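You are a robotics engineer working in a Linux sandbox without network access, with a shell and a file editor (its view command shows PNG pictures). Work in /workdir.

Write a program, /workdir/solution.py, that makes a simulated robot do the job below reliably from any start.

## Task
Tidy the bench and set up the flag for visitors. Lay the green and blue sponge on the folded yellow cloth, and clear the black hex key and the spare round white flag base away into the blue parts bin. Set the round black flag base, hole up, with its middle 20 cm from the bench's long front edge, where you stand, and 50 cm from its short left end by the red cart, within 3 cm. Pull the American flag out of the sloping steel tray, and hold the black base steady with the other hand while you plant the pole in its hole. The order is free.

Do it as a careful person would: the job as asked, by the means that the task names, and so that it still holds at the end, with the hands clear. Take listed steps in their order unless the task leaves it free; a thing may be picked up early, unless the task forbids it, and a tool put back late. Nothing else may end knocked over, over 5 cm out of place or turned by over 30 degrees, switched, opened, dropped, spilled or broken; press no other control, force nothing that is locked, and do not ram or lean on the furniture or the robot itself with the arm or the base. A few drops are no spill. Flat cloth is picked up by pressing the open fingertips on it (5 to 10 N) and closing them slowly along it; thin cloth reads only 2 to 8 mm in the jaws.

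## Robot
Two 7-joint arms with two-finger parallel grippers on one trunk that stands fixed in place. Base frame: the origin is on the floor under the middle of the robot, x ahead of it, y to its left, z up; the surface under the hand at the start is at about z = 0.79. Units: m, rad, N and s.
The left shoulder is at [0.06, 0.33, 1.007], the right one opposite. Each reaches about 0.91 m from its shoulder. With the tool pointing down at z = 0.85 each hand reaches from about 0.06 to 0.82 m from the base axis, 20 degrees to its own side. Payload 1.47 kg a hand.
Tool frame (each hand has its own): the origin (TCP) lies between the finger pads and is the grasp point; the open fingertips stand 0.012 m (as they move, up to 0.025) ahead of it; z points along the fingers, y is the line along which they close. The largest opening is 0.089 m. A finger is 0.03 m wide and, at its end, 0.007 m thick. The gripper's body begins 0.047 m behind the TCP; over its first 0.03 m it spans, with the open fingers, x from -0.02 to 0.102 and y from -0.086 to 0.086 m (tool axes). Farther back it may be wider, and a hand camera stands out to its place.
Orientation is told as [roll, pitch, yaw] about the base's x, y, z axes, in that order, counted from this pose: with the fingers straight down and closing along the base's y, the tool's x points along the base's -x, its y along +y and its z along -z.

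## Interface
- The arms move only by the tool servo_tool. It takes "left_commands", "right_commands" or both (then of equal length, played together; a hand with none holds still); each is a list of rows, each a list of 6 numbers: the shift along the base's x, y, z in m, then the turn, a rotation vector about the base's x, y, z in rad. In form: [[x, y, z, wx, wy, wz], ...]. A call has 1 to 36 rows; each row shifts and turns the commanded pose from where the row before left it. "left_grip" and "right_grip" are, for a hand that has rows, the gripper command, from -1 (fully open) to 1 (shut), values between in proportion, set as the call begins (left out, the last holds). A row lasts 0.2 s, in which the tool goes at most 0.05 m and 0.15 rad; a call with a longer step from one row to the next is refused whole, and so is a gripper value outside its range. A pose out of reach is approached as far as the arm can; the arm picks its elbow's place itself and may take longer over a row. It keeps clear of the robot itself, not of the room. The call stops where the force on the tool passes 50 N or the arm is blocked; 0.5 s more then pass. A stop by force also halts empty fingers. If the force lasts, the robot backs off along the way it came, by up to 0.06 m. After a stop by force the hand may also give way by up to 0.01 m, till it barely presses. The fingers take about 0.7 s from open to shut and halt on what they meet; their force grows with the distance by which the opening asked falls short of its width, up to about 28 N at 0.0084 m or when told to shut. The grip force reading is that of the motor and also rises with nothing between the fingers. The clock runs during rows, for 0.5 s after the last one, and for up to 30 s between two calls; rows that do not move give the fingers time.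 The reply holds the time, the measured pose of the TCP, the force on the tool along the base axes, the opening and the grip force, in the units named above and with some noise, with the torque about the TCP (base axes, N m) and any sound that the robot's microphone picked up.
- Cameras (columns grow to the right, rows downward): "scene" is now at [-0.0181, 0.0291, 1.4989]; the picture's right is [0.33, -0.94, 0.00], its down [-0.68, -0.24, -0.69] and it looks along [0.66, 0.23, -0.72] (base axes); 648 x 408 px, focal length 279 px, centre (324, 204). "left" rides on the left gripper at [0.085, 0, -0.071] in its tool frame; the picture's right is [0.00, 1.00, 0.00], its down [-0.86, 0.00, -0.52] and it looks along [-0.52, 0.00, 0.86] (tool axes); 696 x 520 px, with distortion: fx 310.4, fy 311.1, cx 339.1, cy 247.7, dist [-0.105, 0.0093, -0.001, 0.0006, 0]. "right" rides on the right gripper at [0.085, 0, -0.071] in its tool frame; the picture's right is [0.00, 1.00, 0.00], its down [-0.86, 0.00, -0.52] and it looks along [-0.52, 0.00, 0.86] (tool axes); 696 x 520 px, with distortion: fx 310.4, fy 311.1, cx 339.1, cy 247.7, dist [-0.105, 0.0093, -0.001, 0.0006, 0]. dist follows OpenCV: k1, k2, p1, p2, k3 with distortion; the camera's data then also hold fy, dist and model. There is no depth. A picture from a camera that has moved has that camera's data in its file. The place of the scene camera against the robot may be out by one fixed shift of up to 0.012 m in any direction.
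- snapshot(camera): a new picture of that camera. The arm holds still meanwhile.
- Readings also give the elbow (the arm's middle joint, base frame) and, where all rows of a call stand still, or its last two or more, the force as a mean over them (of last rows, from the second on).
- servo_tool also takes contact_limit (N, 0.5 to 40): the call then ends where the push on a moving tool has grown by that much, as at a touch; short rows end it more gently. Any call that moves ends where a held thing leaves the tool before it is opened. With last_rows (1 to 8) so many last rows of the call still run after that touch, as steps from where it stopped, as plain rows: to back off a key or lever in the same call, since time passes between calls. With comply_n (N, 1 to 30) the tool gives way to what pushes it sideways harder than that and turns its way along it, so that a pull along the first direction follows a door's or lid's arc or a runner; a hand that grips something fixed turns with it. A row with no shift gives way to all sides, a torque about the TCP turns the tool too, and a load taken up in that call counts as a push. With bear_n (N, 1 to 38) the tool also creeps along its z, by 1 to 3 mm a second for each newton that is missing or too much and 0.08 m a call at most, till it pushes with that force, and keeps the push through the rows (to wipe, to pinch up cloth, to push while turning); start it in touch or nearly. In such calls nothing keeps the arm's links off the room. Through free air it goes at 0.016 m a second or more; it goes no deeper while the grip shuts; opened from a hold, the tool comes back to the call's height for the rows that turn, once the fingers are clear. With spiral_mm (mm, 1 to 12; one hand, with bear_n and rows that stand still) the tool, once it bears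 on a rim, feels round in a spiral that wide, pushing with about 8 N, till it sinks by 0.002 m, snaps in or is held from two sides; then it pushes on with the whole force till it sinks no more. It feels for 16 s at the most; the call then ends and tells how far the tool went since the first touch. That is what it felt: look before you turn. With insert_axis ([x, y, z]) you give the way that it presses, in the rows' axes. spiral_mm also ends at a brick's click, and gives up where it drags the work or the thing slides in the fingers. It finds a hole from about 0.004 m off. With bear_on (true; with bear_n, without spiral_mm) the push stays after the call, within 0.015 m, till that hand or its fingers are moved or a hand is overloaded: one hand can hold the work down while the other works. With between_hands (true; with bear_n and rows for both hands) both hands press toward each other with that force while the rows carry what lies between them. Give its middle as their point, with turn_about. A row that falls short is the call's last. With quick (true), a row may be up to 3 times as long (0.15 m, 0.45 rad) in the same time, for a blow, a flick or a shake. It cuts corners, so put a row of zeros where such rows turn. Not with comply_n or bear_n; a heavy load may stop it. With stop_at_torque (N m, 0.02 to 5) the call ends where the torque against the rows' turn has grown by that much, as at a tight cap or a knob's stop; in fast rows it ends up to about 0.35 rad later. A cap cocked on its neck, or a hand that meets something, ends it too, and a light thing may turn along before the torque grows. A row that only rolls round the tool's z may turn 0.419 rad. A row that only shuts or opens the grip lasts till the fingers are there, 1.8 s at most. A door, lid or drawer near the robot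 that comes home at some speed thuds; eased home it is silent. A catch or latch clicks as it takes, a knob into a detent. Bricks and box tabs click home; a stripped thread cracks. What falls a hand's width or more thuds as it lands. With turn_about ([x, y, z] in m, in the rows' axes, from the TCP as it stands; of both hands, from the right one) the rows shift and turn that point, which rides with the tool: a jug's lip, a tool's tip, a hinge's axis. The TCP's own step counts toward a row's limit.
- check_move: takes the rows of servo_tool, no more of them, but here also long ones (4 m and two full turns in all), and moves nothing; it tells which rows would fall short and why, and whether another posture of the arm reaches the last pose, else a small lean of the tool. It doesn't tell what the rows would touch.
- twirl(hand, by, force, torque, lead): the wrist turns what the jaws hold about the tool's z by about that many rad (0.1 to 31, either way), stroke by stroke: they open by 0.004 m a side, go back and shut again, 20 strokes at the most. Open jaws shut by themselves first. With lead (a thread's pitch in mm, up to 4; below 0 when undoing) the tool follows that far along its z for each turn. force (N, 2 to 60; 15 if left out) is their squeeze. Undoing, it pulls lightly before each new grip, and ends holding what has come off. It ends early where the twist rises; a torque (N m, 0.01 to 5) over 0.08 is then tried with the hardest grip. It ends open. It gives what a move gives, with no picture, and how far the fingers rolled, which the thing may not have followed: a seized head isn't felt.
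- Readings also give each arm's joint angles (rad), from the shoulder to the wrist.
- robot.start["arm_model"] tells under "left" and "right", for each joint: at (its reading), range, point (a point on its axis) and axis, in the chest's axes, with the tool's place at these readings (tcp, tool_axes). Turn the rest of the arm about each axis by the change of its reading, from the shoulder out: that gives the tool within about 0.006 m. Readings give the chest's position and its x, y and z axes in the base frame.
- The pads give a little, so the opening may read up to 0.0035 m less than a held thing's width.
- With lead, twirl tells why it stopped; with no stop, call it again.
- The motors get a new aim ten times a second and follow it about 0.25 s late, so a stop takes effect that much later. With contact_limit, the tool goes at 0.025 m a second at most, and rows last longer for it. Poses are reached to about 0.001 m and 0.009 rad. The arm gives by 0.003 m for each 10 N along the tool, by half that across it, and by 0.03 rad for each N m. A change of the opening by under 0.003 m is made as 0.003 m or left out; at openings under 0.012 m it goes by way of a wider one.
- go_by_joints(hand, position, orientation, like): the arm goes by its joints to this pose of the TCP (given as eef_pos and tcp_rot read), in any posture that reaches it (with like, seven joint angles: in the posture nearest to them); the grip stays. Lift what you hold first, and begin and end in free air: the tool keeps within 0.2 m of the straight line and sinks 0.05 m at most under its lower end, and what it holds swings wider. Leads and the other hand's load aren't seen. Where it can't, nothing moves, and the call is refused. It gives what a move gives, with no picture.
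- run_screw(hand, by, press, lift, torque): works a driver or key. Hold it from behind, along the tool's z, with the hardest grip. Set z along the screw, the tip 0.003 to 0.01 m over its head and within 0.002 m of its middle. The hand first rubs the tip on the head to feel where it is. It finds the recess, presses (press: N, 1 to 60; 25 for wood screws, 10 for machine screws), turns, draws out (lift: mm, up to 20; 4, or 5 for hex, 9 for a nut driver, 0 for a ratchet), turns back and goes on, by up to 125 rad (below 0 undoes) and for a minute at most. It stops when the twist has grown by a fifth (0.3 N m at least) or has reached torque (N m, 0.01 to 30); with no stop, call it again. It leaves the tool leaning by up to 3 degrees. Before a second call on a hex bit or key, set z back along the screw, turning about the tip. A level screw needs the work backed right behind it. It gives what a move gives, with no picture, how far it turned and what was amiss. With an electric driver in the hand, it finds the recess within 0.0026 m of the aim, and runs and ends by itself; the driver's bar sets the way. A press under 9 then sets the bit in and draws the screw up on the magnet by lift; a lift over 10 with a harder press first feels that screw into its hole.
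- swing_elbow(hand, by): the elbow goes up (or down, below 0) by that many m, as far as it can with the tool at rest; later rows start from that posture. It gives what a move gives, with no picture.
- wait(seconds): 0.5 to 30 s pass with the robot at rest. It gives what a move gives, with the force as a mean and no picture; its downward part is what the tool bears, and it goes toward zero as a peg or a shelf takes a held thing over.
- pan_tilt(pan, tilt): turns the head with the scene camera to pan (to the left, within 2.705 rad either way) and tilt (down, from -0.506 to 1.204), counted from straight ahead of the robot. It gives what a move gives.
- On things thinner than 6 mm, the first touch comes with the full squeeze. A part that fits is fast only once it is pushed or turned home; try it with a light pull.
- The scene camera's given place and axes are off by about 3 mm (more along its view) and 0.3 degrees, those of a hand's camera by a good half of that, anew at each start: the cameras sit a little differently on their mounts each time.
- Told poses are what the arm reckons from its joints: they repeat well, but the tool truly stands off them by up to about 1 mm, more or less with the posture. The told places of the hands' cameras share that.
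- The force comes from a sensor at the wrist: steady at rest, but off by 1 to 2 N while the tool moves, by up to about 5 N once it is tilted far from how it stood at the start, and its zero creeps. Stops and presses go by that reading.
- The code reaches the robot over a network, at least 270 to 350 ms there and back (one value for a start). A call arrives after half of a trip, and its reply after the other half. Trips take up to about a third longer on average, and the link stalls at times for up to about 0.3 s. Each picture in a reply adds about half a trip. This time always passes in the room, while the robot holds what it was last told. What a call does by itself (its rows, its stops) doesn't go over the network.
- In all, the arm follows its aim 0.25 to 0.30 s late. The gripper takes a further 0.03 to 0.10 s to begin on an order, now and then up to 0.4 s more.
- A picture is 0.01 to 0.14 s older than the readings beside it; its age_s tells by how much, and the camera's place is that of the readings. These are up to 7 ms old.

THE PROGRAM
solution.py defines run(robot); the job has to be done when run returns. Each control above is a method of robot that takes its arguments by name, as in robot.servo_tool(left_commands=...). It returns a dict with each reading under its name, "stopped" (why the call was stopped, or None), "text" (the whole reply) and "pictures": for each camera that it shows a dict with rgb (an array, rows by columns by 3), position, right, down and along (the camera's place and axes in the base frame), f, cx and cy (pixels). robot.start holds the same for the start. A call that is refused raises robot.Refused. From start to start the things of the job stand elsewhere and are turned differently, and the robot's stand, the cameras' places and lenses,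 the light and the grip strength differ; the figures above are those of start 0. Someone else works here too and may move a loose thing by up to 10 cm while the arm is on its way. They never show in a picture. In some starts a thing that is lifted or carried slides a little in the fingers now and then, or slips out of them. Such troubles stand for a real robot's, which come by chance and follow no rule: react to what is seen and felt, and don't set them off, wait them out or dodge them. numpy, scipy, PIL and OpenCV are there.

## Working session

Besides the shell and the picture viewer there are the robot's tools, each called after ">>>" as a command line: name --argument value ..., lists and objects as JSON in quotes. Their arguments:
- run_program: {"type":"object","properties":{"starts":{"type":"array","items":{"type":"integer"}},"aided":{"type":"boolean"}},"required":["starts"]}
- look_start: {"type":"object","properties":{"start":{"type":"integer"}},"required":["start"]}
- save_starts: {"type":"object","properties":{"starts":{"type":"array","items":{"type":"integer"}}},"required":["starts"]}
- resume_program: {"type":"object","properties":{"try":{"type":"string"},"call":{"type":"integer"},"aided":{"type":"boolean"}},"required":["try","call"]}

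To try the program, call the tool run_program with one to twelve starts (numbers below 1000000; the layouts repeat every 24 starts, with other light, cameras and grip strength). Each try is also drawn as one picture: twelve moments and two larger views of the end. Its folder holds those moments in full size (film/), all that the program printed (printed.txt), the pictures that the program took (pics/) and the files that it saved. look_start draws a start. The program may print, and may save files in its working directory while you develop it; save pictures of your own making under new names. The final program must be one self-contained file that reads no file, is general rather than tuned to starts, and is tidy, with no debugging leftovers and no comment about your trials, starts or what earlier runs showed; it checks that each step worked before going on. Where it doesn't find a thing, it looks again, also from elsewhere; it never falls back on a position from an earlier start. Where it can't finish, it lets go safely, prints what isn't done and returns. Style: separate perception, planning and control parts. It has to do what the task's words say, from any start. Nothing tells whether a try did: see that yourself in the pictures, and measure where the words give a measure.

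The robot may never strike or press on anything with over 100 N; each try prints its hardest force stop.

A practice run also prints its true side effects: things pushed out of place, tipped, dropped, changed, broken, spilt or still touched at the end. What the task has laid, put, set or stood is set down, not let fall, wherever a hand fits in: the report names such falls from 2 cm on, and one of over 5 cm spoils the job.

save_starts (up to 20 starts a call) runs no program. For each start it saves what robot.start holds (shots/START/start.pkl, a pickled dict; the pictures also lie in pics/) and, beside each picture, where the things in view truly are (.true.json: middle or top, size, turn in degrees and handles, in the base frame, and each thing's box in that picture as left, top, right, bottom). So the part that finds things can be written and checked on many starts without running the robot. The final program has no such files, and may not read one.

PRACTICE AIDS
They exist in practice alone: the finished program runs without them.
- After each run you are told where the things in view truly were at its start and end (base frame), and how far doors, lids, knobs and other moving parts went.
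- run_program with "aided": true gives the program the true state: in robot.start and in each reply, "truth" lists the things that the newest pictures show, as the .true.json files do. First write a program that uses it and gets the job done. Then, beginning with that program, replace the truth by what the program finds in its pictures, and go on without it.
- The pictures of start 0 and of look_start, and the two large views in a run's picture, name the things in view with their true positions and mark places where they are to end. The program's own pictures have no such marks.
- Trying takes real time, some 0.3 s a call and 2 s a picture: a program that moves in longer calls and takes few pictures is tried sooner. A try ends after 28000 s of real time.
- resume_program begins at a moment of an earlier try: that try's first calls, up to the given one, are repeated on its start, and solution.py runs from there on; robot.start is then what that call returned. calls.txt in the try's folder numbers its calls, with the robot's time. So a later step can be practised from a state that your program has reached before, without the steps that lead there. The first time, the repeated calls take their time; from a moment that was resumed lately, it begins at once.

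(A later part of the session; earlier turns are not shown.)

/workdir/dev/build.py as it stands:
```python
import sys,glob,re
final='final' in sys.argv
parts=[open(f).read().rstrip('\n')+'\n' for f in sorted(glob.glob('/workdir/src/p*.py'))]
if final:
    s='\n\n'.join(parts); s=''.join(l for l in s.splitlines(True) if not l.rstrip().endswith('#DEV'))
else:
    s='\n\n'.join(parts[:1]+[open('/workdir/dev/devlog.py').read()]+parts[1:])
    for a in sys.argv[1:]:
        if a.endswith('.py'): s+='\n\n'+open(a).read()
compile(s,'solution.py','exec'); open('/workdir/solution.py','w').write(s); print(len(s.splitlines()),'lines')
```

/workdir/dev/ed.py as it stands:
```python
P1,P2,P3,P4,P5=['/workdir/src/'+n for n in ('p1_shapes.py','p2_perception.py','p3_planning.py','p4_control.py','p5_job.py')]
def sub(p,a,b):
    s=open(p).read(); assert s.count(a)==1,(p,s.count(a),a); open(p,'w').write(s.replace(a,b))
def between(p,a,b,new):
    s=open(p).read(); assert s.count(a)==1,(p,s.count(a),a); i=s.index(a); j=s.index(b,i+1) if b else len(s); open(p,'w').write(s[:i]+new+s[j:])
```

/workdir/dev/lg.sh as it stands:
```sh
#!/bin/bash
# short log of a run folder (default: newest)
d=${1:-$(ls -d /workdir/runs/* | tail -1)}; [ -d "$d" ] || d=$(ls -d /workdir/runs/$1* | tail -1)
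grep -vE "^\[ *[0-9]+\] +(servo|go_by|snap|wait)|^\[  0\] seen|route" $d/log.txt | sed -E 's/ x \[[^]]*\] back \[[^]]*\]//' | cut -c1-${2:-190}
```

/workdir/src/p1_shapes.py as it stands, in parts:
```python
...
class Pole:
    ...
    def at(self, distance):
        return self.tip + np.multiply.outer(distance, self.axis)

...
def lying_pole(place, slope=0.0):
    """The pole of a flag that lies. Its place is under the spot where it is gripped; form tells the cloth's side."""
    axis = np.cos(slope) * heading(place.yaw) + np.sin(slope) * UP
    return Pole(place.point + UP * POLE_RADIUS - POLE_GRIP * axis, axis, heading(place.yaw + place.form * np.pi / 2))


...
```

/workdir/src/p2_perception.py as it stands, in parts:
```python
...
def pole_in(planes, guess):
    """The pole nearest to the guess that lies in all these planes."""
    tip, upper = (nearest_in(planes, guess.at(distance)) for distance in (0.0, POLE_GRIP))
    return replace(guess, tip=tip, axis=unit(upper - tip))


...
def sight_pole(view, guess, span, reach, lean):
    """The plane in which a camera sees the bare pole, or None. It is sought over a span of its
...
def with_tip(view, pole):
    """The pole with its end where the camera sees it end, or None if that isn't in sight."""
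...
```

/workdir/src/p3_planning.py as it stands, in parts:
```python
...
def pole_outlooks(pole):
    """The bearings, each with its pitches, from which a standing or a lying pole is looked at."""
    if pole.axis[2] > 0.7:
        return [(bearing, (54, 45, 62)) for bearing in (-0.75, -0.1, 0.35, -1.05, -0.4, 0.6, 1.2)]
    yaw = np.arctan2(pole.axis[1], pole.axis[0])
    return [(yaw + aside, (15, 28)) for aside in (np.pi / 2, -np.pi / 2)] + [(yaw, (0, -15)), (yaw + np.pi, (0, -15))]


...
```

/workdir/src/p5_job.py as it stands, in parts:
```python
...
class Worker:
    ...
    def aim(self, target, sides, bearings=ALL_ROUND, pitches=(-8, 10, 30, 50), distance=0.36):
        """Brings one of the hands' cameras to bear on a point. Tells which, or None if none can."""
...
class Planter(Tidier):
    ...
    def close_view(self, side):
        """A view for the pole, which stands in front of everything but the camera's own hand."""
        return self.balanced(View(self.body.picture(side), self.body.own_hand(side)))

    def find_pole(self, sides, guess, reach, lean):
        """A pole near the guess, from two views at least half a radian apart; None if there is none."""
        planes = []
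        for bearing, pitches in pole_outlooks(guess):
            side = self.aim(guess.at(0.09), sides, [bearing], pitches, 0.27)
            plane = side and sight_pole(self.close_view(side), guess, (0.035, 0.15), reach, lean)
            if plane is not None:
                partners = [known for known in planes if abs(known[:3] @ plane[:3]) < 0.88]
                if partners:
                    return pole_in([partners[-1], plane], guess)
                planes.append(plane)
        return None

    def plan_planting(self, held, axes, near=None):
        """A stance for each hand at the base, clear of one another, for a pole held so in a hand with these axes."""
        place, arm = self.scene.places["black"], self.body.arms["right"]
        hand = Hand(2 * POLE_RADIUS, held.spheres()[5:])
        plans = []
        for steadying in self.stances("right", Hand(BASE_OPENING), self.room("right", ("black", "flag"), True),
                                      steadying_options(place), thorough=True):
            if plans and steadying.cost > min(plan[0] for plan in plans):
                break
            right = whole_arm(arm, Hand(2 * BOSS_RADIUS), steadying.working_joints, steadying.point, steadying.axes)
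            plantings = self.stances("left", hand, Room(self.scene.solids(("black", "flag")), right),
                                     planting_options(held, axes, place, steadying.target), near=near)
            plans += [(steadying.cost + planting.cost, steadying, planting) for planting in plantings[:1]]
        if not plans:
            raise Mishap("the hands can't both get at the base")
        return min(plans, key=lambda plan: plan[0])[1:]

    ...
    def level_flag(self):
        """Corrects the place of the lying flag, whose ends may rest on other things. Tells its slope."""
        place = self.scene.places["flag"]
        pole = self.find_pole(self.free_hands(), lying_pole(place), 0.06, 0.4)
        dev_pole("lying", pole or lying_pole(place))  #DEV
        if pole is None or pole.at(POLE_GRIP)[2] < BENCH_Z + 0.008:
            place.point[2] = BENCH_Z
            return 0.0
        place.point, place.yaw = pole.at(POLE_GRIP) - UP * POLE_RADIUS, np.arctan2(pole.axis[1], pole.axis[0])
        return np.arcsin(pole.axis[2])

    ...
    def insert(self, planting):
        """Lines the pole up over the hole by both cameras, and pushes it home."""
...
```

```bash
cd /workdir; bash dev/lg.sh 030 200
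```

```text
[  3] pole line rival 0.0101 0.0568 0.49 seen 0.115 off -0.0143 slope -0.009
[  5] pole line rival 0.0108 0.061 0.53 seen 0.115 off -0.0098 slope -0.004
[  5] pole in tray [0.7798 0.1496 0.9471] [-0.0076  0.2553  0.9668] centre [0.7787 0.1851 1.0815] truth ([0.778, 0.182, 1.081], 15) [0.511, -0.071, 0.797]
[  5] PLAN pole left  cost 0.73 [0.7711 0.175  1.0514] z [ 0.72  0.02 -0.69] q [ 0.13  0.17  0.13  1.84 -0.59  0.4  -2.05]
[  8] pole line rival 0.0 0.0425 0.42 seen 0.1 off -0.0002 slope -0.01
[ 14] PRINT With the flag: the left hand lost what it held.
[ 16] seen bin [ 0.3702 -0.0915  0.79  ] yaw 277 q 0.93 None err [-5.8 -2.5] tyaw 8.0 tilt 0
[ 16] seen flag [ 0.4891 -0.0531  0.79  ] yaw 12 q 0.87 1 err [-23.9  -1.1] tyaw 83.0 tilt 106
[ 20] pole line rival 0.0167 0.0343 0.3 seen 0.115 off 0.0286 slope -0.139
[ 24] pole line rival 0.0144 0.0473 0.41 seen 0.115 off -0.0372 slope 0.236
[ 24] pole lying [ 0.412  -0.0796  0.8602] [ 0.9278  0.2646 -0.2629] centre [ 0.541  -0.0429  0.8237] truth ([0.513, -0.052, 0.831], 106) [0.511, -0.071, 0.797]
[ 24] PLAN flag left  cost 4.25 [ 0.4981 -0.0551  0.8609] z [-0.65 -0.18 -0.74] q [ 0.46  1.01  0.09  0.6   0.49  2.03 -2.23]
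[ 28] seen flag None
[ 28] rate flag 1.0
[ 31] rate flag 0.9806187629699707
[ 36] PLAN steady right  cost 0.19 [ 0.5132 -0.0727  0.837 ] z [ 0.    0.73 -0.68] q [ 0.19  0.12 -0.07  2.2   1.04  1.02  1.02]
[ 36] PLAN plant left  cost 3.68 [ 0.5015 -0.0562  0.8848] z [ 0.57 -0.68 -0.45] q [ 0.71 -0.18 -0.01  2.46  2.55  0.27  0.51]
[ 37] REFUSED go_by_joints it found no way there; nothing moved
[ 42] seen black [ 0.5112 -0.0727  0.79  ] yaw 0 q 0.84 None err [ 0.2 -1.7] tyaw -56.0 tilt 0
[ 45] pole line rival 0.0019 0.0451 0.68 seen 0.066 off 0.0008 slope 0.002
[ 45] pole line rival 0.0003 0.0442 0.67 seen 0.066 off 0.0009 slope -0.014
[ 45] tip 0.81 -0.033 00000000000000167777777777777777888888888877777777777777777777777778888888
[ 45] pole held [ 0.5095 -0.07    0.8499] [ 0.0116 -0.0107  0.9999] centre [ 0.5111 -0.0715  0.9889] truth ([0.511, -0.073, 0.99], 1) [0.511, -0.071, 0.797]
[ 46] PRINT With the flag: the pole has shifted in the hand.
[ 46] PLAN steady right  cost 0.31 [ 0.5112 -0.0757  0.837 ] z [ 0.    0.73 -0.68] q [ 0.19  0.12 -0.08  2.21  1.03  1.02  1.02]
[ 46] PLAN plant left  cost 1.77 [ 0.4998 -0.0609  0.9171] z [ 0.58 -0.69 -0.44] q [ 0.98 -0.24 -0.25  2.41  2.56  0.18  0.47]
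[ 51] seen black [ 0.511  -0.0727  0.79  ] yaw 0 q 0.86 None err [-0.  -1.7] tyaw -56.0 tilt 0
[ 54] pole line rival 0.0059 0.047 0.71 seen 0.066 off -0.0003 slope 0.0
[ 54] pole line rival 0.0 0.0436 0.66 seen 0.066 off 0.0 slope -0.009
[ 54] tip 0.79 0.0025 00000000000000000000000000000000000000488887777777777777777777777788888888
[ 54] pole held [ 0.5102 -0.0724  0.8848] [ 0.0099 -0.0117  0.9999] centre [ 0.5116 -0.074   1.0238] truth ([0.511, -0.075, 1.023], 0) [0.511, -0.071, 0.797]
[ 59] base line 0.0022 peak 2.65
[ 59] base line -0.0013 peak 1.64
[ 59] base line -0.0 peak 2.82
[ 59] base line 0.0001 peak 1.67
[ 59] seen black [ 0.5122 -0.0709  0.79  ] yaw 0 q 0.86 None err [0.2 1.1] tyaw -84.0 tilt 0
[ 59] base in sight 0.75
[ 63] pole line rival 0.0 0.0434 0.66 seen 0.066 off -0.0002 slope -0.005
[ 63] pole line rival 0.0 0.0325 0.72 seen 0.045 off -0.0003 slope 0.001
[ 63] pole held [ 0.5117 -0.0711  0.8317] [ 0.0019 -0.006   1.    ] centre [ 0.512  -0.0719  0.9707] truth ([0.511, -0.072, 0.97], 1) [0.512, -0.072, 0.797]
[ 65] tap [ 0.1511 -1.1005  0.8816]
[ 68] tap [ 0.2291 -1.1876  0.8008]
[ 71] tap [ 0.3503 -0.1126  0.5812]
[ 74] tap [ 0.5704  1.3348 -5.3871]
[ 75] depth 0.02383076008642948 True
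[ 88] pole line rival 0.0002 0.059 0.51 seen 0.115 off 0.0028 slope 0.038
[ 91] pole line rival 0.0012 0.0659 0.57 seen 0.115 off 0.0007 slope 0.018
[ 91] pole standing [ 0.5131 -0.0714  0.7988] [0.0316 0.0086 0.9995] centre [ 0.5175 -0.0702  0.9377] truth ([0.516, -0.071, 0.937], 2) [0.512, -0.072, 0.797]
[ 93] PRINT {}
```

View /workdir/runs/030_start8/film.png

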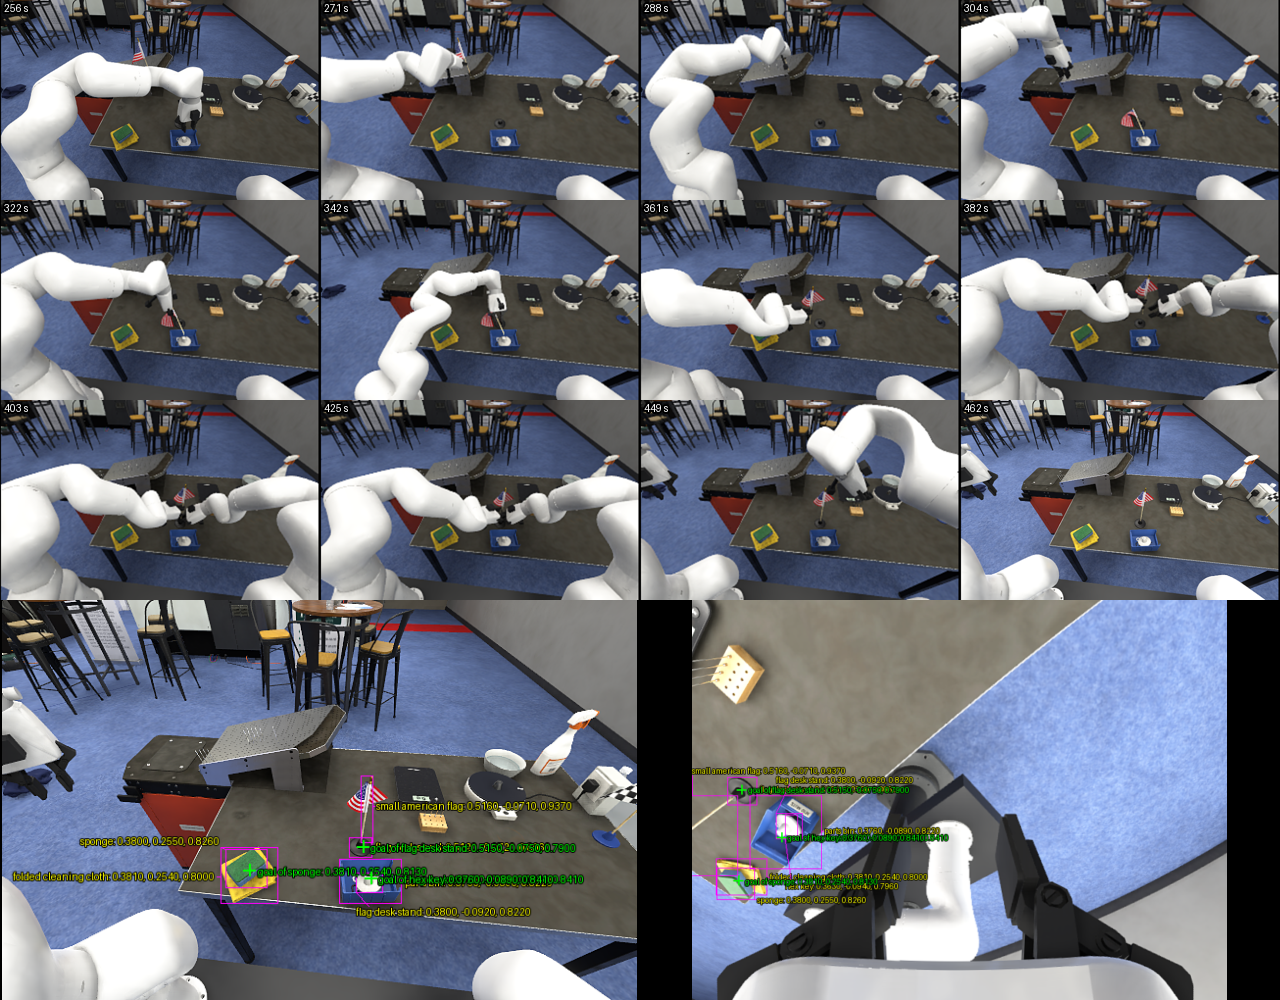

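```bash
cd /workdir; cat > /tmp/e2.py <<'EOF'
import sys; sys.path.insert(0,'/workdir/dev')
from ed import *
between(P5,'    def find_pole(self, sides','    def plan_planting','''    def find_pole(self, sides, guess, reach, lean, with_end=False):
        """A pole near the guess, from two views at least half a radian apart; None if there is none."""
        sightings = []
        for bearing, pitches in pole_outlooks(guess):
            side = self.aim(guess.at(0.09), sides, [bearing], pitches, 0.27)
            view = side and self.close_view(side)
            plane = view and sight_pole(view, guess, (0.035, 0.15), reach, lean)
            if plane is None:
                continue
            for earlier_view, earlier in reversed(sightings):
                if abs(earlier[:3] @ plane[:3]) < 0.88:
                    pole = pole_in([earlier, plane], guess)
                    return with_end and (with_tip(view, pole) or with_tip(earlier_view, pole)) or pole
            sightings.append((view, plane))
        return None

''')
sub(P5,'lying_pole(place), 0.06, 0.4)','lying_pole(place), 0.06, 0.4, with_end=True)')
EOF
python3 /tmp/e2.py; python3 dev/build.py
```

```text
2364 lines
```

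>>> run_program --starts '[24,25,26,27,28,29,30,31,32,33,34,35]' --aided true

```text
start 24: the program ran to its end; ended at 369 s after 149 calls; force stops 0; side effects: none; picture: runs/031_start24/film.png
truly, at the start (base frame, m): sponge middle [0.713, 0.174, 0.806]; folded cleaning cloth middle [0.478, 0.298, 0.8], turned -106.0 degrees; flag desk stand middle [0.668, 0.011, 0.806], turned 26.0 degrees; demo bench top [0.69, -0.16, 0.79], turned -90.0 degrees; small american flag middle [0.778, 0.282, 1.081], turned 124.0 degrees; black stand's hole top [0.668, 0.011, 0.797], turned 26.0 degrees; flag desk stand middle [0.651, 0.325, 0.806], turned -115.0 degrees; parts bin middle [0.361, 0.103, 0.822], turned -3.0 degrees; hex key middle [0.622, 0.125, 0.792], turned 82.0 degrees; bolt middle [0.346, 0.104, 0.803], turned 87.0 degrees; nut middle [0.382, 0.082, 0.798], turned 87.0 degrees; washer middle [0.384, 0.127, 0.795], turned 87.0 degrees
truly, at the end (base frame, m): sponge middle [0.479, 0.298, 0.826]; folded cleaning cloth middle [0.478, 0.298, 0.8], turned -106.0 degrees; flag desk stand middle [0.513, 0.037, 0.806], turned -24.0 degrees; demo bench top [0.69, -0.16, 0.79], turned -90.0 degrees; small american flag middle [0.519, 0.039, 0.937], turned 49.0 degrees; black stand's hole top [0.513, 0.037, 0.797], turned -24.0 degrees; flag desk stand middle [0.364, 0.1, 0.821], turned -168.0 degrees; parts bin middle [0.361, 0.103, 0.822], turned -3.0 degrees; hex key middle [0.344, 0.104, 0.796], turned 87.0 degrees
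truly, parts that move: kitchen scale tare button slides from 0 (shut) to 2 (open) mm: -0 at the start, -0 to -0 on the way, -0 at the end
The bench is tidy and the flag stands.

start 25: the program ran to its end; ended at 339 s after 137 calls; force stops 0; side effects: none; picture: runs/031_start25/film.png
truly, at the start (base frame, m): sponge middle [0.764, 0.03, 0.806]; folded cleaning cloth middle [0.442, 0.288, 0.8], turned 21.0 degrees; flag desk stand middle [0.644, -0.125, 0.806], turned 175.0 degrees; demo bench top [0.69, -0.26, 0.79], turned -90.0 degrees; small american flag middle [0.778, 0.182, 1.081], turned 124.0 degrees; black stand's hole top [0.644, -0.125, 0.797], turned 175.0 degrees; flag desk stand middle [0.661, 0.286, 0.806], turned -117.0 degrees; parts bin middle [0.378, -0.139, 0.822], turned 100.0 degrees; hex key middle [0.502, 0.089, 0.792], turned 34.0 degrees
truly, at the end (base frame, m): sponge middle [0.442, 0.293, 0.826]; folded cleaning cloth middle [0.442, 0.288, 0.8], turned 21.0 degrees; flag desk stand middle [0.513, -0.069, 0.806], turned -163.0 degrees; demo bench top [0.69, -0.26, 0.79], turned -90.0 degrees; small american flag middle [0.516, -0.064, 0.937], turned 88.0 degrees; black stand's hole top [0.513, -0.069, 0.797], turned -163.0 degrees; flag desk stand middle [0.384, -0.14, 0.822], turned 176.0 degrees; parts bin middle [0.378, -0.139, 0.822], turned 100.0 degrees; hex key middle [0.382, -0.127, 0.796], turned 11.0 degrees
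truly, parts that move: kitchen scale tare button slides from 0 (shut) to 2 (open) mm: -0 at the start, -0 to -0 on the way, -0 at the end
The bench is tidy and the flag stands.

start 26: the program ran to its end; ended at 346 s after 146 calls; force stops 0; side effects: none; picture: runs/031_start26/film.png
truly, at the start (base frame, m): sponge middle [0.746, 0.301, 0.806]; folded cleaning cloth middle [0.396, 0.611, 0.8], turned -44.0 degrees; flag desk stand middle [0.514, 0.139, 0.806], turned 177.0 degrees; demo bench top [0.59, 0.04, 0.79], turned -90.0 degrees; small american flag middle [0.678, 0.482, 1.081], turned 124.0 degrees; black stand's hole top [0.514, 0.139, 0.797], turned 177.0 degrees; flag desk stand middle [0.542, 0.59, 0.806], turned 16.0 degrees; parts bin middle [0.298, 0.402, 0.822], turned 107.0 degrees; hex key middle [0.539, 0.44, 0.792], turned 49.0 degrees; locating pin middle [0.548, 0.018, 0.845], turned -90.0 degrees; locating pin middle [0.548, 0.0, 0.845], turned -90.0 degrees; locating pin middle [0.548, -0.018, 0.845], turned -90.0 degrees; locating pin middle [0.548, -0.036, 0.845], turned -90.0 degrees; bolt middle [0.302, 0.388, 0.803], turned -163.0 degrees
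truly, at the end (base frame, m): sponge middle [0.395, 0.616, 0.826]; folded cleaning cloth middle [0.396, 0.611, 0.8], turned -44.0 degrees; flag desk stand middle [0.415, 0.229, 0.806], turned 168.0 degrees; demo bench top [0.59, 0.04, 0.79], turned -90.0 degrees; small american flag middle [0.421, 0.232, 0.937], turned 78.0 degrees; black stand's hole top [0.415, 0.229, 0.797], turned 168.0 degrees; flag desk stand middle [0.308, 0.41, 0.823], turned -13.0 degrees; parts bin middle [0.298, 0.402, 0.822], turned 107.0 degrees; hex key middle [0.297, 0.391, 0.796], turned -164.0 degrees; small checkered flag middle [0.534, -0.577, 0.937], turned 90.0 degrees; flag cloth middle [0.576, -0.558, 0.968], its own corners [[0.535, -0.573, 0.949], [0.609, -0.535, 0.889], [0.616, -0.623, 0.94], [0.538, -0.57, 1.05]], 37% lying open; washer middle [0.268, 0.416, 0.795], turned -163.0 degrees; flag cloth middle [0.465, 0.245, 0.968], its own corners [[0.422, 0.237, 0.949], [0.505, 0.263, 0.89], [0.502, 0.176, 0.943], [0.426, 0.24, 1.05]], 39% lying open; bolt middle [0.303, 0.387, 0.803], turned -163.0 degrees; flag desk stand middle [0.53, -0.58, 0.806], turned -90.0 degrees
truly, parts that move: kitchen scale tare button slides from 0 (shut) to 2 (open) mm: -0 at the start, -0 to -0 on the way, -0 at the end; turntable plate turns from 0 (shut) to 360 (open) degrees: 0 at the start, 0 to 0 on the way, 0 at the end
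The bench is tidy and the flag stands.

start 27: the program ran to its end; ended at 378 s after 155 calls; force stops 0; side effects: none; picture: runs/031_start27/film.png
truly, at the start (base frame, m): sponge middle [0.727, 0.075, 0.806]; folded cleaning cloth middle [0.376, 0.312, 0.8], turned 99.0 degrees; flag desk stand middle [0.659, -0.134, 0.806], turned -98.0 degrees; demo bench top [0.69, -0.26, 0.79], turned -90.0 degrees; small american flag middle [0.778, 0.182, 1.081], turned 124.0 degrees; black stand's hole top [0.659, -0.134, 0.797], turned -98.0 degrees; flag desk stand middle [0.634, 0.204, 0.806], turned 108.0 degrees; parts bin middle [0.381, -0.134, 0.822], turned -100.0 degrees; hex key middle [0.446, 0.13, 0.792], turned 1.0 degrees; bolt middle [0.384, -0.119, 0.803], turned -10.0 degrees; nut middle [0.357, -0.152, 0.798], turned -10.0 degrees; washer middle [0.402, -0.16, 0.795], turned -10.0 degrees
truly, at the end (base frame, m): sponge middle [0.372, 0.315, 0.826]; folded cleaning cloth middle [0.375, 0.312, 0.8], turned 98.0 degrees; flag desk stand middle [0.512, -0.071, 0.806], turned -55.0 degrees; demo bench top [0.69, -0.26, 0.79], turned -90.0 degrees; small american flag middle [0.515, -0.068, 0.937], turned 120.0 degrees; black stand's hole top [0.512, -0.071, 0.797], turned -55.0 degrees; flag desk stand middle [0.377, -0.133, 0.822], turned 64.0 degrees; parts bin middle [0.381, -0.134, 0.822], turned -100.0 degrees; hex key middle [0.38, -0.117, 0.796], turned -10.0 degrees
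truly, parts that move: kitchen scale tare button slides from 0 (shut) to 2 (open) mm: -0 at the start, -0 to -0 on the way, -0 at the end
With the flag: the black base is not where it was held.
The bench is tidy and the flag stands.

start 28: the program ran to its end; ended at 355 s after 143 calls; force stops 0; side effects: none; picture: runs/031_start28/film.png
truly, at the start (base frame, m): sponge middle [0.759, 0.254, 0.806]; folded cleaning cloth middle [0.435, 0.469, 0.8], turned 15.0 degrees; flag desk stand middle [0.668, 0.124, 0.806], turned 108.0 degrees; demo bench top [0.74, -0.01, 0.79], turned -90.0 degrees; small american flag middle [0.828, 0.432, 1.081], turned 124.0 degrees; black stand's hole top [0.668, 0.124, 0.797], turned 108.0 degrees; flag desk stand middle [0.659, 0.533, 0.806], turned -128.0 degrees; parts bin middle [0.433, 0.309, 0.822], turned 91.0 degrees; hex key middle [0.628, 0.398, 0.792], turned 97.0 degrees; washer middle [0.408, 0.33, 0.795], turned -179.0 degrees; nut middle [0.453, 0.331, 0.798], turned -179.0 degrees
truly, at the end (base frame, m): sponge middle [0.438, 0.47, 0.826]; folded cleaning cloth middle [0.435, 0.469, 0.8], turned 15.0 degrees; flag desk stand middle [0.565, 0.183, 0.806], turned 107.0 degrees; demo bench top [0.74, -0.01, 0.79], turned -90.0 degrees; small american flag middle [0.568, 0.187, 0.937], turned 85.0 degrees; black stand's hole top [0.565, 0.183, 0.797], turned 107.0 degrees; flag desk stand middle [0.439, 0.308, 0.822], turned -170.0 degrees; parts bin middle [0.433, 0.309, 0.822], turned 91.0 degrees; hex key middle [0.439, 0.324, 0.796], turned 0.0 degrees; small checkered flag middle [0.684, -0.627, 0.937], turned 90.0 degrees; flag cloth middle [0.726, -0.608, 0.968], its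 own corners [[0.685, -0.623, 0.949], [0.759, -0.585, 0.889], [0.766, -0.673, 0.94], [0.688, -0.62, 1.05]], 37% lying open; washer middle [0.408, 0.33, 0.795], turned -179.0 degrees
truly, parts that move: kitchen scale tare button slides from 0 (shut) to 2 (open) mm: -0 at the start, -0 to -0 on the way, -0 at the end
With the white base: the left hand lost what it held.
The bench is tidy and the flag stands.

start 29: the program ran to its end; ended at 344 s after 141 calls; force stops 0; side effects: none; picture: runs/031_start29/film.png
truly, at the start (base frame, m): sponge middle [0.801, 0.194, 0.806]; folded cleaning cloth middle [0.32, 0.571, 0.8], turned -135.0 degrees; flag desk stand middle [0.615, 0.18, 0.806], turned -90.0 degrees; demo bench top [0.64, -0.01, 0.79], turned -90.0 degrees; small american flag middle [0.728, 0.432, 1.081], turned 124.0 degrees; black stand's hole top [0.615, 0.18, 0.797], turned -90.0 degrees; flag desk stand middle [0.585, 0.483, 0.806], turned 170.0 degrees; parts bin middle [0.338, 0.239, 0.822], turned 159.0 degrees; hex key middle [0.475, 0.512, 0.792], turned -124.0 degrees; small checkered flag middle [0.584, -0.627, 0.937], turned 90.0 degrees; flag cloth middle [0.626, -0.608, 0.968], its own corners [[0.585, -0.623, 0.949], [0.659, -0.585, 0.889], [0.666, -0.673, 0.94], [0.588, -0.62, 1.05]], 37% lying open
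truly, at the end (base frame, m): sponge middle [0.323, 0.567, 0.826]; folded cleaning cloth middle [0.32, 0.571, 0.8], turned -135.0 degrees; flag desk stand middle [0.468, 0.181, 0.806], turned -123.0 degrees; demo bench top [0.64, -0.01, 0.79], turned -90.0 degrees; small american flag middle [0.469, 0.185, 0.937], turned 114.0 degrees; black stand's hole top [0.468, 0.181, 0.797], turned -123.0 degrees; flag desk stand middle [0.342, 0.24, 0.822], turned 104.0 degrees; parts bin middle [0.338, 0.239, 0.822], turned 159.0 degrees; hex key middle [0.357, 0.238, 0.796], turned -111.0 degrees; small checkered flag middle [0.584, -0.627, 0.937], turned 90.0 degrees; flag cloth middle [0.626, -0.608, 0.968], its own corners [[0.585, -0.623, 0.949], [0.659, -0.585, 0.889], [0.666, -0.673, 0.94], [0.588, -0.62, 1.05]], 37% lying open; flag cloth middle [0.496, 0.226, 0.969], its own corners [[0.468, 0.189, 0.949], [0.514, 0.27, 0.894], [0.57, 0.2, 0.943], [0.47, 0.193, 1.05]], 41% lying open; flag desk stand middle [0.58, -0.63, 0.806], turned -90.0 degrees
truly, parts that move: kitchen scale tare button slides from 0 (shut) to 2 (open) mm: -0 at the start, -0 to -0 on the way, -0 at the end; turntable plate turns from 0 (shut) to 360 (open) degrees: 0 at the start, 0 to 0 on the way, 0 at the end
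The bench is tidy and the flag stands.

start 30: the program ran to its end; ended at 320 s after 139 calls; force stops 0; side effects: none; picture: runs/031_start30/film.png
truly, at the start (base frame, m): sponge middle [0.605, 0.168, 0.806]; folded cleaning cloth middle [0.459, 0.422, 0.8], turned -150.0 degrees; flag desk stand middle [0.636, 0.053, 0.806], turned 107.0 degrees; demo bench top [0.69, -0.16, 0.79], turned -90.0 degrees; small american flag middle [0.778, 0.282, 1.081], turned 124.0 degrees; black stand's hole top [0.636, 0.053, 0.797], turned 107.0 degrees; flag desk stand middle [0.664, 0.318, 0.806], turned -55.0 degrees; parts bin middle [0.374, 0.156, 0.822], turned 143.0 degrees; hex key middle [0.512, 0.24, 0.792], turned -91.0 degrees
truly, at the end (base frame, m): sponge middle [0.466, 0.418, 0.826]; folded cleaning cloth middle [0.459, 0.422, 0.8], turned -150.0 degrees; flag desk stand middle [0.517, 0.033, 0.806], turned 112.0 degrees; demo bench top [0.69, -0.16, 0.79], turned -90.0 degrees; small american flag middle [0.52, 0.039, 0.937], turned 108.0 degrees; black stand's hole top [0.517, 0.033, 0.797], turned 112.0 degrees; flag desk stand middle [0.382, 0.164, 0.823], turned -66.0 degrees; parts bin middle [0.374, 0.156, 0.822], turned 143.0 degrees; hex key middle [0.394, 0.153, 0.796], turned -127.0 degrees
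truly, parts that move: turntable plate turns from 0 (shut) to 360 (open) degrees: 0 at the start, 0 to 0 on the way, 0 at the end; kitchen scale tare button slides from 0 (shut) to 2 (open) mm: -0 at the start, -0 to -0 on the way, -0 at the end
The bench is tidy and the flag stands.

start 31: the program crashed; ended at 407 s after 168 calls; force stops 0; side effects: none; picture: runs/031_start31/film.png
truly, at the start (base frame, m): sponge middle [0.519, -0.001, 0.806]; folded cleaning cloth middle [0.401, 0.459, 0.8], turned 130.0 degrees; flag desk stand middle [0.693, -0.032, 0.806], turned -90.0 degrees; demo bench top [0.69, -0.16, 0.79], turned -90.0 degrees; small american flag middle [0.778, 0.282, 1.081], turned 124.0 degrees; black stand's hole top [0.693, -0.032, 0.797], turned -90.0 degrees; flag desk stand middle [0.682, 0.376, 0.806], turned 116.0 degrees; parts bin middle [0.368, 0.019, 0.822], turned 11.0 degrees; hex key middle [0.403, 0.304, 0.792], turned 95.0 degrees; bolt middle [0.353, 0.016, 0.803], turned 101.0 degrees; nut middle [0.394, 0.004, 0.798], turned 101.0 degrees; washer middle [0.385, 0.048, 0.795], turned 101.0 degrees
truly, at the end (base frame, m): sponge middle [0.397, 0.453, 0.826]; folded cleaning cloth middle [0.401, 0.459, 0.8], turned 130.0 degrees; flag desk stand middle [0.512, 0.03, 0.806], turned -110.0 degrees; demo bench top [0.69, -0.16, 0.79], turned -90.0 degrees; small american flag middle [0.545, 0.083, 0.816], turned 146.0 degrees; black stand's hole top [0.512, 0.03, 0.797], turned -110.0 degrees; flag desk stand middle [0.372, 0.015, 0.821], turned 42.0 degrees; parts bin middle [0.368, 0.019, 0.822], turned 11.0 degrees; hex key middle [0.355, 0.012, 0.796], turned 101.0 degrees
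truly, parts that move: kitchen scale tare button slides from 0 (shut) to 2 (open) mm: -0 at the start, -0 to -0 on the way, -0 at the end; turntable plate turns from 0 (shut) to 360 (open) degrees: 0 at the start, 0 to 0 on the way, 0 at the end; button slides from 0 (shut) to 2 (open) mm: -0 at the start, -0 to -0 on the way, -0 at the end
Traceback (most recent call last):
  File "solution.py", line 2358, in run
    job.work()
    ~~~~~~~~^^
  File "solution.py", line 2348, in work
    self.attempt(("sponge", "key", "black", "key", "white", "sponge", "key", "black", "flag"))
    ~~~~~~~~~~~~^^^^^^^^^^^^^^^^^^^^^^^^^^^^^^^^^^^^^^^^^^^^^^^^^^^^^^^^^^^^^^^^^^^^^^^^^^^^^^
  File "solution.py", line 2311, in attempt
    self.set_up_flag() if name == "flag" else self.bring(name)
    ~~~~~~~~~~~~~~~~^^
  File "solution.py", line 2284, in set_up_flag
    self.fetch_flag()
    ~~~~~~~~~~~~~~~^^
  File "solution.py", line 2140, in fetch_flag
    return self.lift_flag()
           ~~~~~~~~~~~~~~^^
  File "solution.py", line 2114, in lift_flag
    grasp = self.pole_grasp(lying_pole(place, slope), lifting_options(place, slope), jaws_for("flag", place).meet)
  File "solution.py", line 2071, in pole_grasp
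    _, planting = self.plan_planting(pole.into(options[0].point, options[0].axes), options[0].axes)
                  ~~~~~~~~~~~~~~~~~~^^^^^^^^^^^^^^^^^^^^^^^^^^^^^^^^^^^^^^^^^^^^^^^^^^^^^^^^^^^^^^^
  File "solution.py", line 2054, in plan_planting
    place, arm = self.scene.places["black"], self.body.arms["right"]
                 ~~~~~~~~~~~~~~~~~^^^^^^^^^
KeyError: 'black'

start 32: the program ran to its end; ended at 360 s after 141 calls; force stops 0; side effects: none; picture: runs/031_start32/film.png
truly, at the start (base frame, m): sponge middle [0.772, -0.124, 0.806]; folded cleaning cloth middle [0.381, 0.254, 0.8], turned 37.0 degrees; flag desk stand middle [0.64, -0.162, 0.806], turned -66.0 degrees; demo bench top [0.69, -0.26, 0.79], turned -90.0 degrees; small american flag middle [0.778, 0.182, 1.081], turned 124.0 degrees; black stand's hole top [0.64, -0.162, 0.797], turned -66.0 degrees; flag desk stand middle [0.639, 0.269, 0.806], turned 9.0 degrees; parts bin middle [0.376, -0.089, 0.822], turned 8.0 degrees; hex key middle [0.718, 0.137, 0.792], turned 162.0 degrees
truly, at the end (base frame, m): sponge middle [0.375, 0.258, 0.826]; folded cleaning cloth middle [0.381, 0.254, 0.8], turned 37.0 degrees; flag desk stand middle [0.512, -0.067, 0.806], turned -73.0 degrees; demo bench top [0.69, -0.26, 0.79], turned -90.0 degrees; small american flag middle [0.517, -0.066, 0.937], turned 88.0 degrees; black stand's hole top [0.512, -0.067, 0.797], turned -73.0 degrees; flag desk stand middle [0.38, -0.091, 0.821], turned -67.0 degrees; parts bin middle [0.376, -0.089, 0.822], turned 8.0 degrees; hex key middle [0.362, -0.092, 0.796], turned 98.0 degrees
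truly, parts that move: kitchen scale tare button slides from 0 (shut) to 2 (open) mm: -0 at the start, -0 to -0 on the way, -0 at the end; button slides from 0 (shut) to 2 (open) mm: -0 at the start, -0 to -0 on the way, -0 at the end; turntable plate turns from 0 (shut) to 360 (open) degrees: 0 at the start, 0 to 0 on the way, 0 at the end
The bench is tidy and the flag stands.

start 33: the program ran to its end; ended at 350 s after 140 calls; force stops 0; side effects: none; picture: runs/031_start33/film.png
truly, at the start (base frame, m): sponge middle [0.783, 0.025, 0.806]; folded cleaning cloth middle [0.533, 0.395, 0.8], turned -147.0 degrees; flag desk stand middle [0.613, -0.084, 0.806], turned -86.0 degrees; demo bench top [0.64, -0.21, 0.79], turned -90.0 degrees; small american flag middle [0.728, 0.232, 1.081], turned 124.0 degrees; black stand's hole top [0.613, -0.084, 0.797], turned -86.0 degrees; flag desk stand middle [0.58, 0.252, 0.806], turned -90.0 degrees; parts bin middle [0.354, -0.173, 0.822], turned -63.0 degrees; hex key middle [0.37, 0.24, 0.792], turned 73.0 degrees
truly, at the end (base frame, m): sponge middle [0.506, 0.414, 0.826]; folded cleaning cloth middle [0.536, 0.402, 0.8], turned -151.0 degrees; flag desk stand middle [0.458, -0.014, 0.806], turned -74.0 degrees; demo bench top [0.64, -0.21, 0.79], turned -90.0 degrees; small american flag middle [0.462, -0.012, 0.937], turned 86.0 degrees; black stand's hole top [0.458, -0.014, 0.797], turned -74.0 degrees; flag desk stand middle [0.35, -0.178, 0.821], turned 132.0 degrees; parts bin middle [0.354, -0.173, 0.822], turned -63.0 degrees; hex key middle [0.341, -0.161, 0.796], turned 27.0 degrees; flag cloth middle [0.626, -0.808, 0.968], its own corners [[0.585, -0.823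, 0.949], [0.66, -0.785, 0.889], [0.667, -0.873, 0.94], [0.588, -0.82, 1.05]], 37% lying open
truly, parts that move: kitchen scale tare button slides from 0 (shut) to 2 (open) mm: -0 at the start, -0 to -0 on the way, -0 at the end
The bench is tidy and the flag stands.

start 34: the program ran to its end; ended at 436 s after 175 calls; force stops 0; side effects: none; picture: runs/031_start34/film.png
truly, at the start (base frame, m): sponge middle [0.811, 0.125, 0.806]; folded cleaning cloth middle [0.52, 0.355, 0.8], turned -28.0 degrees; flag desk stand middle [0.747, -0.161, 0.806], turned -82.0 degrees; demo bench top [0.79, -0.26, 0.79], turned -90.0 degrees; small american flag middle [0.878, 0.182, 1.081], turned 124.0 degrees; black stand's hole top [0.747, -0.161, 0.797], turned -82.0 degrees; flag desk stand middle [0.784, 0.282, 0.806], turned 85.0 degrees; parts bin middle [0.505, -0.05, 0.822], turned -4.0 degrees; hex key middle [0.637, 0.077, 0.792], turned -90.0 degrees
truly, at the end (base frame, m): sponge middle [0.519, 0.359, 0.826]; folded cleaning cloth middle [0.52, 0.355, 0.8], turned -28.0 degrees; flag desk stand middle [0.614, -0.064, 0.806], turned 23.0 degrees; demo bench top [0.79, -0.26, 0.79], turned -90.0 degrees; small american flag middle [0.613, -0.06, 0.937], turned 166.0 degrees; black stand's hole top [0.614, -0.064, 0.797], turned 23.0 degrees; flag desk stand middle [0.512, -0.051, 0.82], turned 68.0 degrees; parts bin middle [0.505, -0.05, 0.822], turned -4.0 degrees; hex key middle [0.524, -0.06, 0.796], turned -96.0 degrees
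truly, parts that move: kitchen scale tare button slides from 0 (shut) to 2 (open) mm: -0 at the start, -0 to -0 on the way, -0 at the end; button slides from 0 (shut) to 2 (open) mm: -0 at the start, -0 to -0 on the way, -0 at the end
With the white base: the left hand lost what it held.
With the flag: the left hand lost what it held.
The bench is tidy and the flag stands.

start 35: the program ran to its end; ended at 347 s after 135 calls; force stops 0; side effects: none; picture: runs/031_start35/film.png
truly, at the start (base frame, m): sponge middle [0.572, -0.157, 0.806]; folded cleaning cloth middle [0.4, 0.344, 0.8], turned 58.0 degrees; flag desk stand middle [0.562, 0.082, 0.806], turned 74.0 degrees; demo bench top [0.64, -0.21, 0.79], turned -90.0 degrees; small american flag middle [0.728, 0.232, 1.081], turned 124.0 degrees; black stand's hole top [0.562, 0.082, 0.797], turned 74.0 degrees; flag desk stand middle [0.607, 0.329, 0.806], turned 49.0 degrees; parts bin middle [0.318, -0.091, 0.822], turned 37.0 degrees; hex key middle [0.662, 0.03, 0.792], turned -61.0 degrees; nut middle [0.348, -0.094, 0.798], turned 127.0 degrees; bolt middle [0.306, -0.1, 0.803], turned 127.0 degrees; washer middle [0.321, -0.058, 0.795], turned 127.0 degrees
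truly, at the end (base frame, m): sponge middle [0.4, 0.33, 0.826]; folded cleaning cloth middle [0.4, 0.34, 0.8], turned 57.0 degrees; flag desk stand middle [0.47, -0.023, 0.806], turned 17.0 degrees; demo bench top [0.64, -0.21, 0.79], turned -90.0 degrees; small american flag middle [0.473, -0.017, 0.937], turned 88.0 degrees; black stand's hole top [0.47, -0.023, 0.797], turned 17.0 degrees; flag desk stand middle [0.323, -0.094, 0.822], turned -67.0 degrees; parts bin middle [0.318, -0.091, 0.822], turned 37.0 degrees; hex key middle [0.333, -0.087, 0.796], turned -54.0 degrees
truly, parts that move: kitchen scale tare button slides from 0 (shut) to 2 (open) mm: -0 at the start, -0 to -0 on the way, -0 at the end; button slides from 0 (shut) to 2 (open) mm: -0 at the start, -0 to -0 on the way, -0 at the end
The bench is tidy and the flag stands.
```

```bash
cd /workdir; python3 dev/sum.py 31
```

```text
===== 24
[  2]sponge/l 0.83; [ 11]sponge low/l 0.2; dn 0.0058; [ 21]key/l 0.05; [ 31]key low/l 2.87; dn -0.0068; [ 41]ERR key -1.8 -14.8; [ 41]black/l 0.3; [ 49]black low/l 0.17; dn -0.0001; [ 57]white/l 0.05; [ 64]rate white 0.0; [ 66]white/l 0.01; [ 75]white low/l 0.88; dn 0.0093; [ 89]pole/l 0.9; [ 97]steady/r 0.26; [ 97]plant/l 1.69; [ 97]refused; [ 97]refused; taps 1 depth 25; 
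  !![147] PRINT The bench is tidy and the flag stands.

===== 25
[  2]sponge/l 0.81; [ 12]sponge low/l 0.3; dn 0.0075; [ 22]key/l 0.03; [ 28]rate key 0.677613925; [ 32]key low/l 2.95; dn -0.007; [ 42]ERR key 30.3 8.; [ 42]black/r 0.0; [ 52]black low/r 0.1; dn 0.0; [ 60]white/l 0.31; [ 69]white low/l 1.05; dn 0.0088; [ 85]pole/l 0.74; [ 92]steady/r 0.26; [ 92]plant/l 1.51; taps 2 depth 24; 
  !![137] PRINT The bench is tidy and the flag stands.

===== 26
[  3]sponge/l 0.87; [ 12]sponge low/l 0.3; dn 0.0066; [ 22]key/l 0.08; [ 28]rate key -0.15496681; [ 30]no key; [ 33]key/l 0.07; [ 44]key low/l 2.88; dn -0.0068; [ 54]black/l 0.0; [ 60]rate black 0.7496126; [ 62]black low/l 0.1; dn 0.0018; [ 70]white/l 0.3; [ 79]white low/l 1.14; dn 0.0086; [ 94]pole/l 0.68; [101]steady/r 0.33; [101]plant/l 1.69; [107]no black; [107]rate black 0.6315034; taps 2 depth 24; 
  !![146] PRINT The bench is tidy and the flag stands.

===== 27
[  2]sponge/l 3.15; [ 11]sponge low/l 0.53; dn 0.0061; [ 21]key/l 0.02; [ 33]key low/l 2.95; dn -0.0063; [ 43]ERR key -16.4 6.3; [ 43]black/r 0.0; [ 53]black low/r 0.11; dn 0.0; [ 61]white/l 0.3; [ 70]white low/l 1.0; dn 0.0092; [ 84]pole/l 0.73; [ 91]steady/r 0.17; [ 91]plant/l 2.37; [104]ERR black -8. 4.3; 
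  !![108] PRINT With the flag: the black base is not where it was held.
; [108]steady/r 0.36; [108]plant/l 1.94; taps 1 depth 25; 
  !![155] PRINT The bench is tidy and the flag stands.

===== 28
[  0]no block; [  6]no block; [  8]no block; [  8]sponge/l 0.81; [ 17]sponge low/l 0.26; dn 0.006; [ 27]key/l 0.06; [ 37]key low/l 2.91; dn -0.0062; [ 46]ERR key 31.6 1.; [ 46]black/l 0.0; [ 54]black low/l 0.12; dn 0.0003; [ 62]white/l 0.01; [ 69]rate white 0.7; [ 71]white low/l 0.98; 
  !![ 72]    servo l  p [0.5823 0.STOP stopped in row 16 (left hand): the held thing left the tool; the commanded pose is now the measured one
; 
  !![ 72] PRINT With the white base: the left hand lost what it held.
; [ 76]white/l 0.01; [ 84]white low/l 0.9; dn 0.0051; [ 98]pole/l 0.88; [105]steady/r 0.22; [105]plant/l 1.54; taps 1 depth 23; [142]rate white 0.7140049; 
  !![143] PRINT The bench is tidy and the flag stands.

===== 29
[  0]no scale; [  5]no scale; [  8]no scale; [  8]sponge/l 0.56; [ 17]sponge low/l 0.36; dn 0.0048; [ 28]key/l 0.02; [ 34]rate key 0.542770147; [ 38]key low/l 2.88; dn -0.0066; [ 48]black/l 0.0; [ 56]black low/l 0.12; dn 0.0; [ 64]white/l 0.01; [ 73]white low/l 0.96; dn 0.009; [ 88]pole/l 1.25; [ 96]steady/r 0.19; [ 96]plant/l 1.91; taps 1 depth 24; [140]rate white 0.6551528; 
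  !![141] PRINT The bench is tidy and the flag stands.

===== 30
[  0]no block; [  0]no white; [  5]no white; [  8]sponge/l 0.03; [ 16]sponge low/l 0.15; dn 0.005; [ 26]key/l 0.26; [ 32]rate key 0.739056246; [ 36]key low/l 2.84; dn -0.0066; [ 45]black/l 0.0; [ 51]rate black 0.7460020; [ 53]black low/l 0.2; dn 0.0002; [ 61]white/l 0.06; [ 68]rate white 0.7; [ 70]white low/l 0.99; dn 0.0089; [ 84]pole/l 0.88; [ 92]steady/r 0.19; [ 92]plant/l 1.6; [ 97]no black; [ 97]rate black 0.4225496; taps 2 depth 25; 
  !![139] PRINT The bench is tidy and the flag stands.

===== 31
[  3]sponge/l 0.4; [ 12]sponge low/l 0.16; dn 0.005; [ 22]key/l 0.05; [ 32]key low/l 3.0; dn -0.0053; [ 42]black/l 0.36; [ 51]black low/l 0.22; dn 0.0001; [ 59]white/l 0.56; [ 68]white low/l 0.96; dn 0.0082; [ 82]pole/l 0.9; [ 90]steady/r 0.76; [ 90]plant/l 1.95; [ 90]refused; [ 90]refused; [105]ERR black -2.3 -7.6; taps 1 depth 26; [149]no flag; [152]ERR flag -67.6 -26.4
===== 32
[  0]no key; [  4]no key; [  7]sponge/r 0.91; [ 17]sponge low/r 0.22; dn 0.0047; [ 28]key/l 1.46; [ 40]key low/l 4.0; dn -0.0051; [ 50]no key; [ 50]black/r 0.0; [ 60]black low/r 0.08; dn 0.0001; [ 68]white/l 0.3; [ 78]white low/l 0.98; dn 0.0121; [ 92]pole/l 0.73; [ 99]steady/r 0.18; [ 99]plant/l 1.55; taps 1 depth 22; 
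  !![141] PRINT The bench is tidy and the flag stands.

===== 33
[  2]sponge/l 2.5; [ 11]sponge low/l 0.32; dn 0.0069; [ 21]key/l 0.06; [ 33]key low/l 2.99; dn -0.0041; [ 43]no key; [ 43]black/r 0.0; [ 51]rate black 0.7494633; [ 53]black low/r 0.1; dn -0.0002; [ 61]white/l 0.28; [ 69]rate white 0.6305019; [ 71]white low/l 0.96; dn 0.0086; [ 88]pole/l 0.74; [ 96]steady/r 0.29; [ 96]plant/l 1.42; taps 1 depth 24; 
  !![140] PRINT The bench is tidy and the flag stands.

===== 34
[  2]sponge/l 1.59; [ 11]sponge low/l 0.27; dn 0.0067; [ 21]key/l 0.06; [ 31]key low/l 3.02; dn -0.0051; [ 40]black/r 0.31; [ 48]rate black 0.6666666; [ 50]black low/r 0.3; dn 0.0001; [ 58]white/l 0.46; [ 67]white low/l 1.02; 
  !![ 68]    servo l  p [0.7682 0.STOP stopped in row 4 (left hand): the held thing left the tool; the commanded pose is now the measured one
; 
  !![ 68] PRINT With the white base: the left hand lost what it held.
; [ 72]white/l 0.41; [ 80]white low/l 1.02; dn 0.0059; [ 94]pole/l 0.82; [101]steady/r 0.22; [101]plant/l 1.5; 
  !![102]    go_by l  p [ 0.5376 -STOP stopped (left hand): the held thing left the tool; the commanded pose is now the measured one ['heard: thud']
; 
  !![102] PRINT With the flag: the left hand lost what it held.
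; [107]ERR flag 3.8 -39.9; [114]flag/l 1.41; [118]ERR flag 0.8 -38.9; [126]steady/r 0.22; [126]plant/l 1.95; taps 1 depth 23; 
  !![175] PRINT The bench is tidy and the flag stands.

===== 35
[  2]sponge/l 2.0; [ 11]sponge low/l 0.27; dn 0.008; [ 21]key/r 0.31; [ 33]key low/r 3.16; dn -0.006; [ 43]no key; [ 43]black/l 0.0; [ 51]rate black 0.3805172; [ 53]black low/l 0.2; dn -0.0001; [ 61]white/l 0.38; [ 68]rate white 0.6024300; [ 70]white low/l 1.15; dn 0.0091; [ 84]pole/l 0.76; [ 92]steady/r 0.19; [ 92]plant/l 1.48; taps 1 depth 23; 
  !![135] PRINT The bench is tidy and the flag stands.
```

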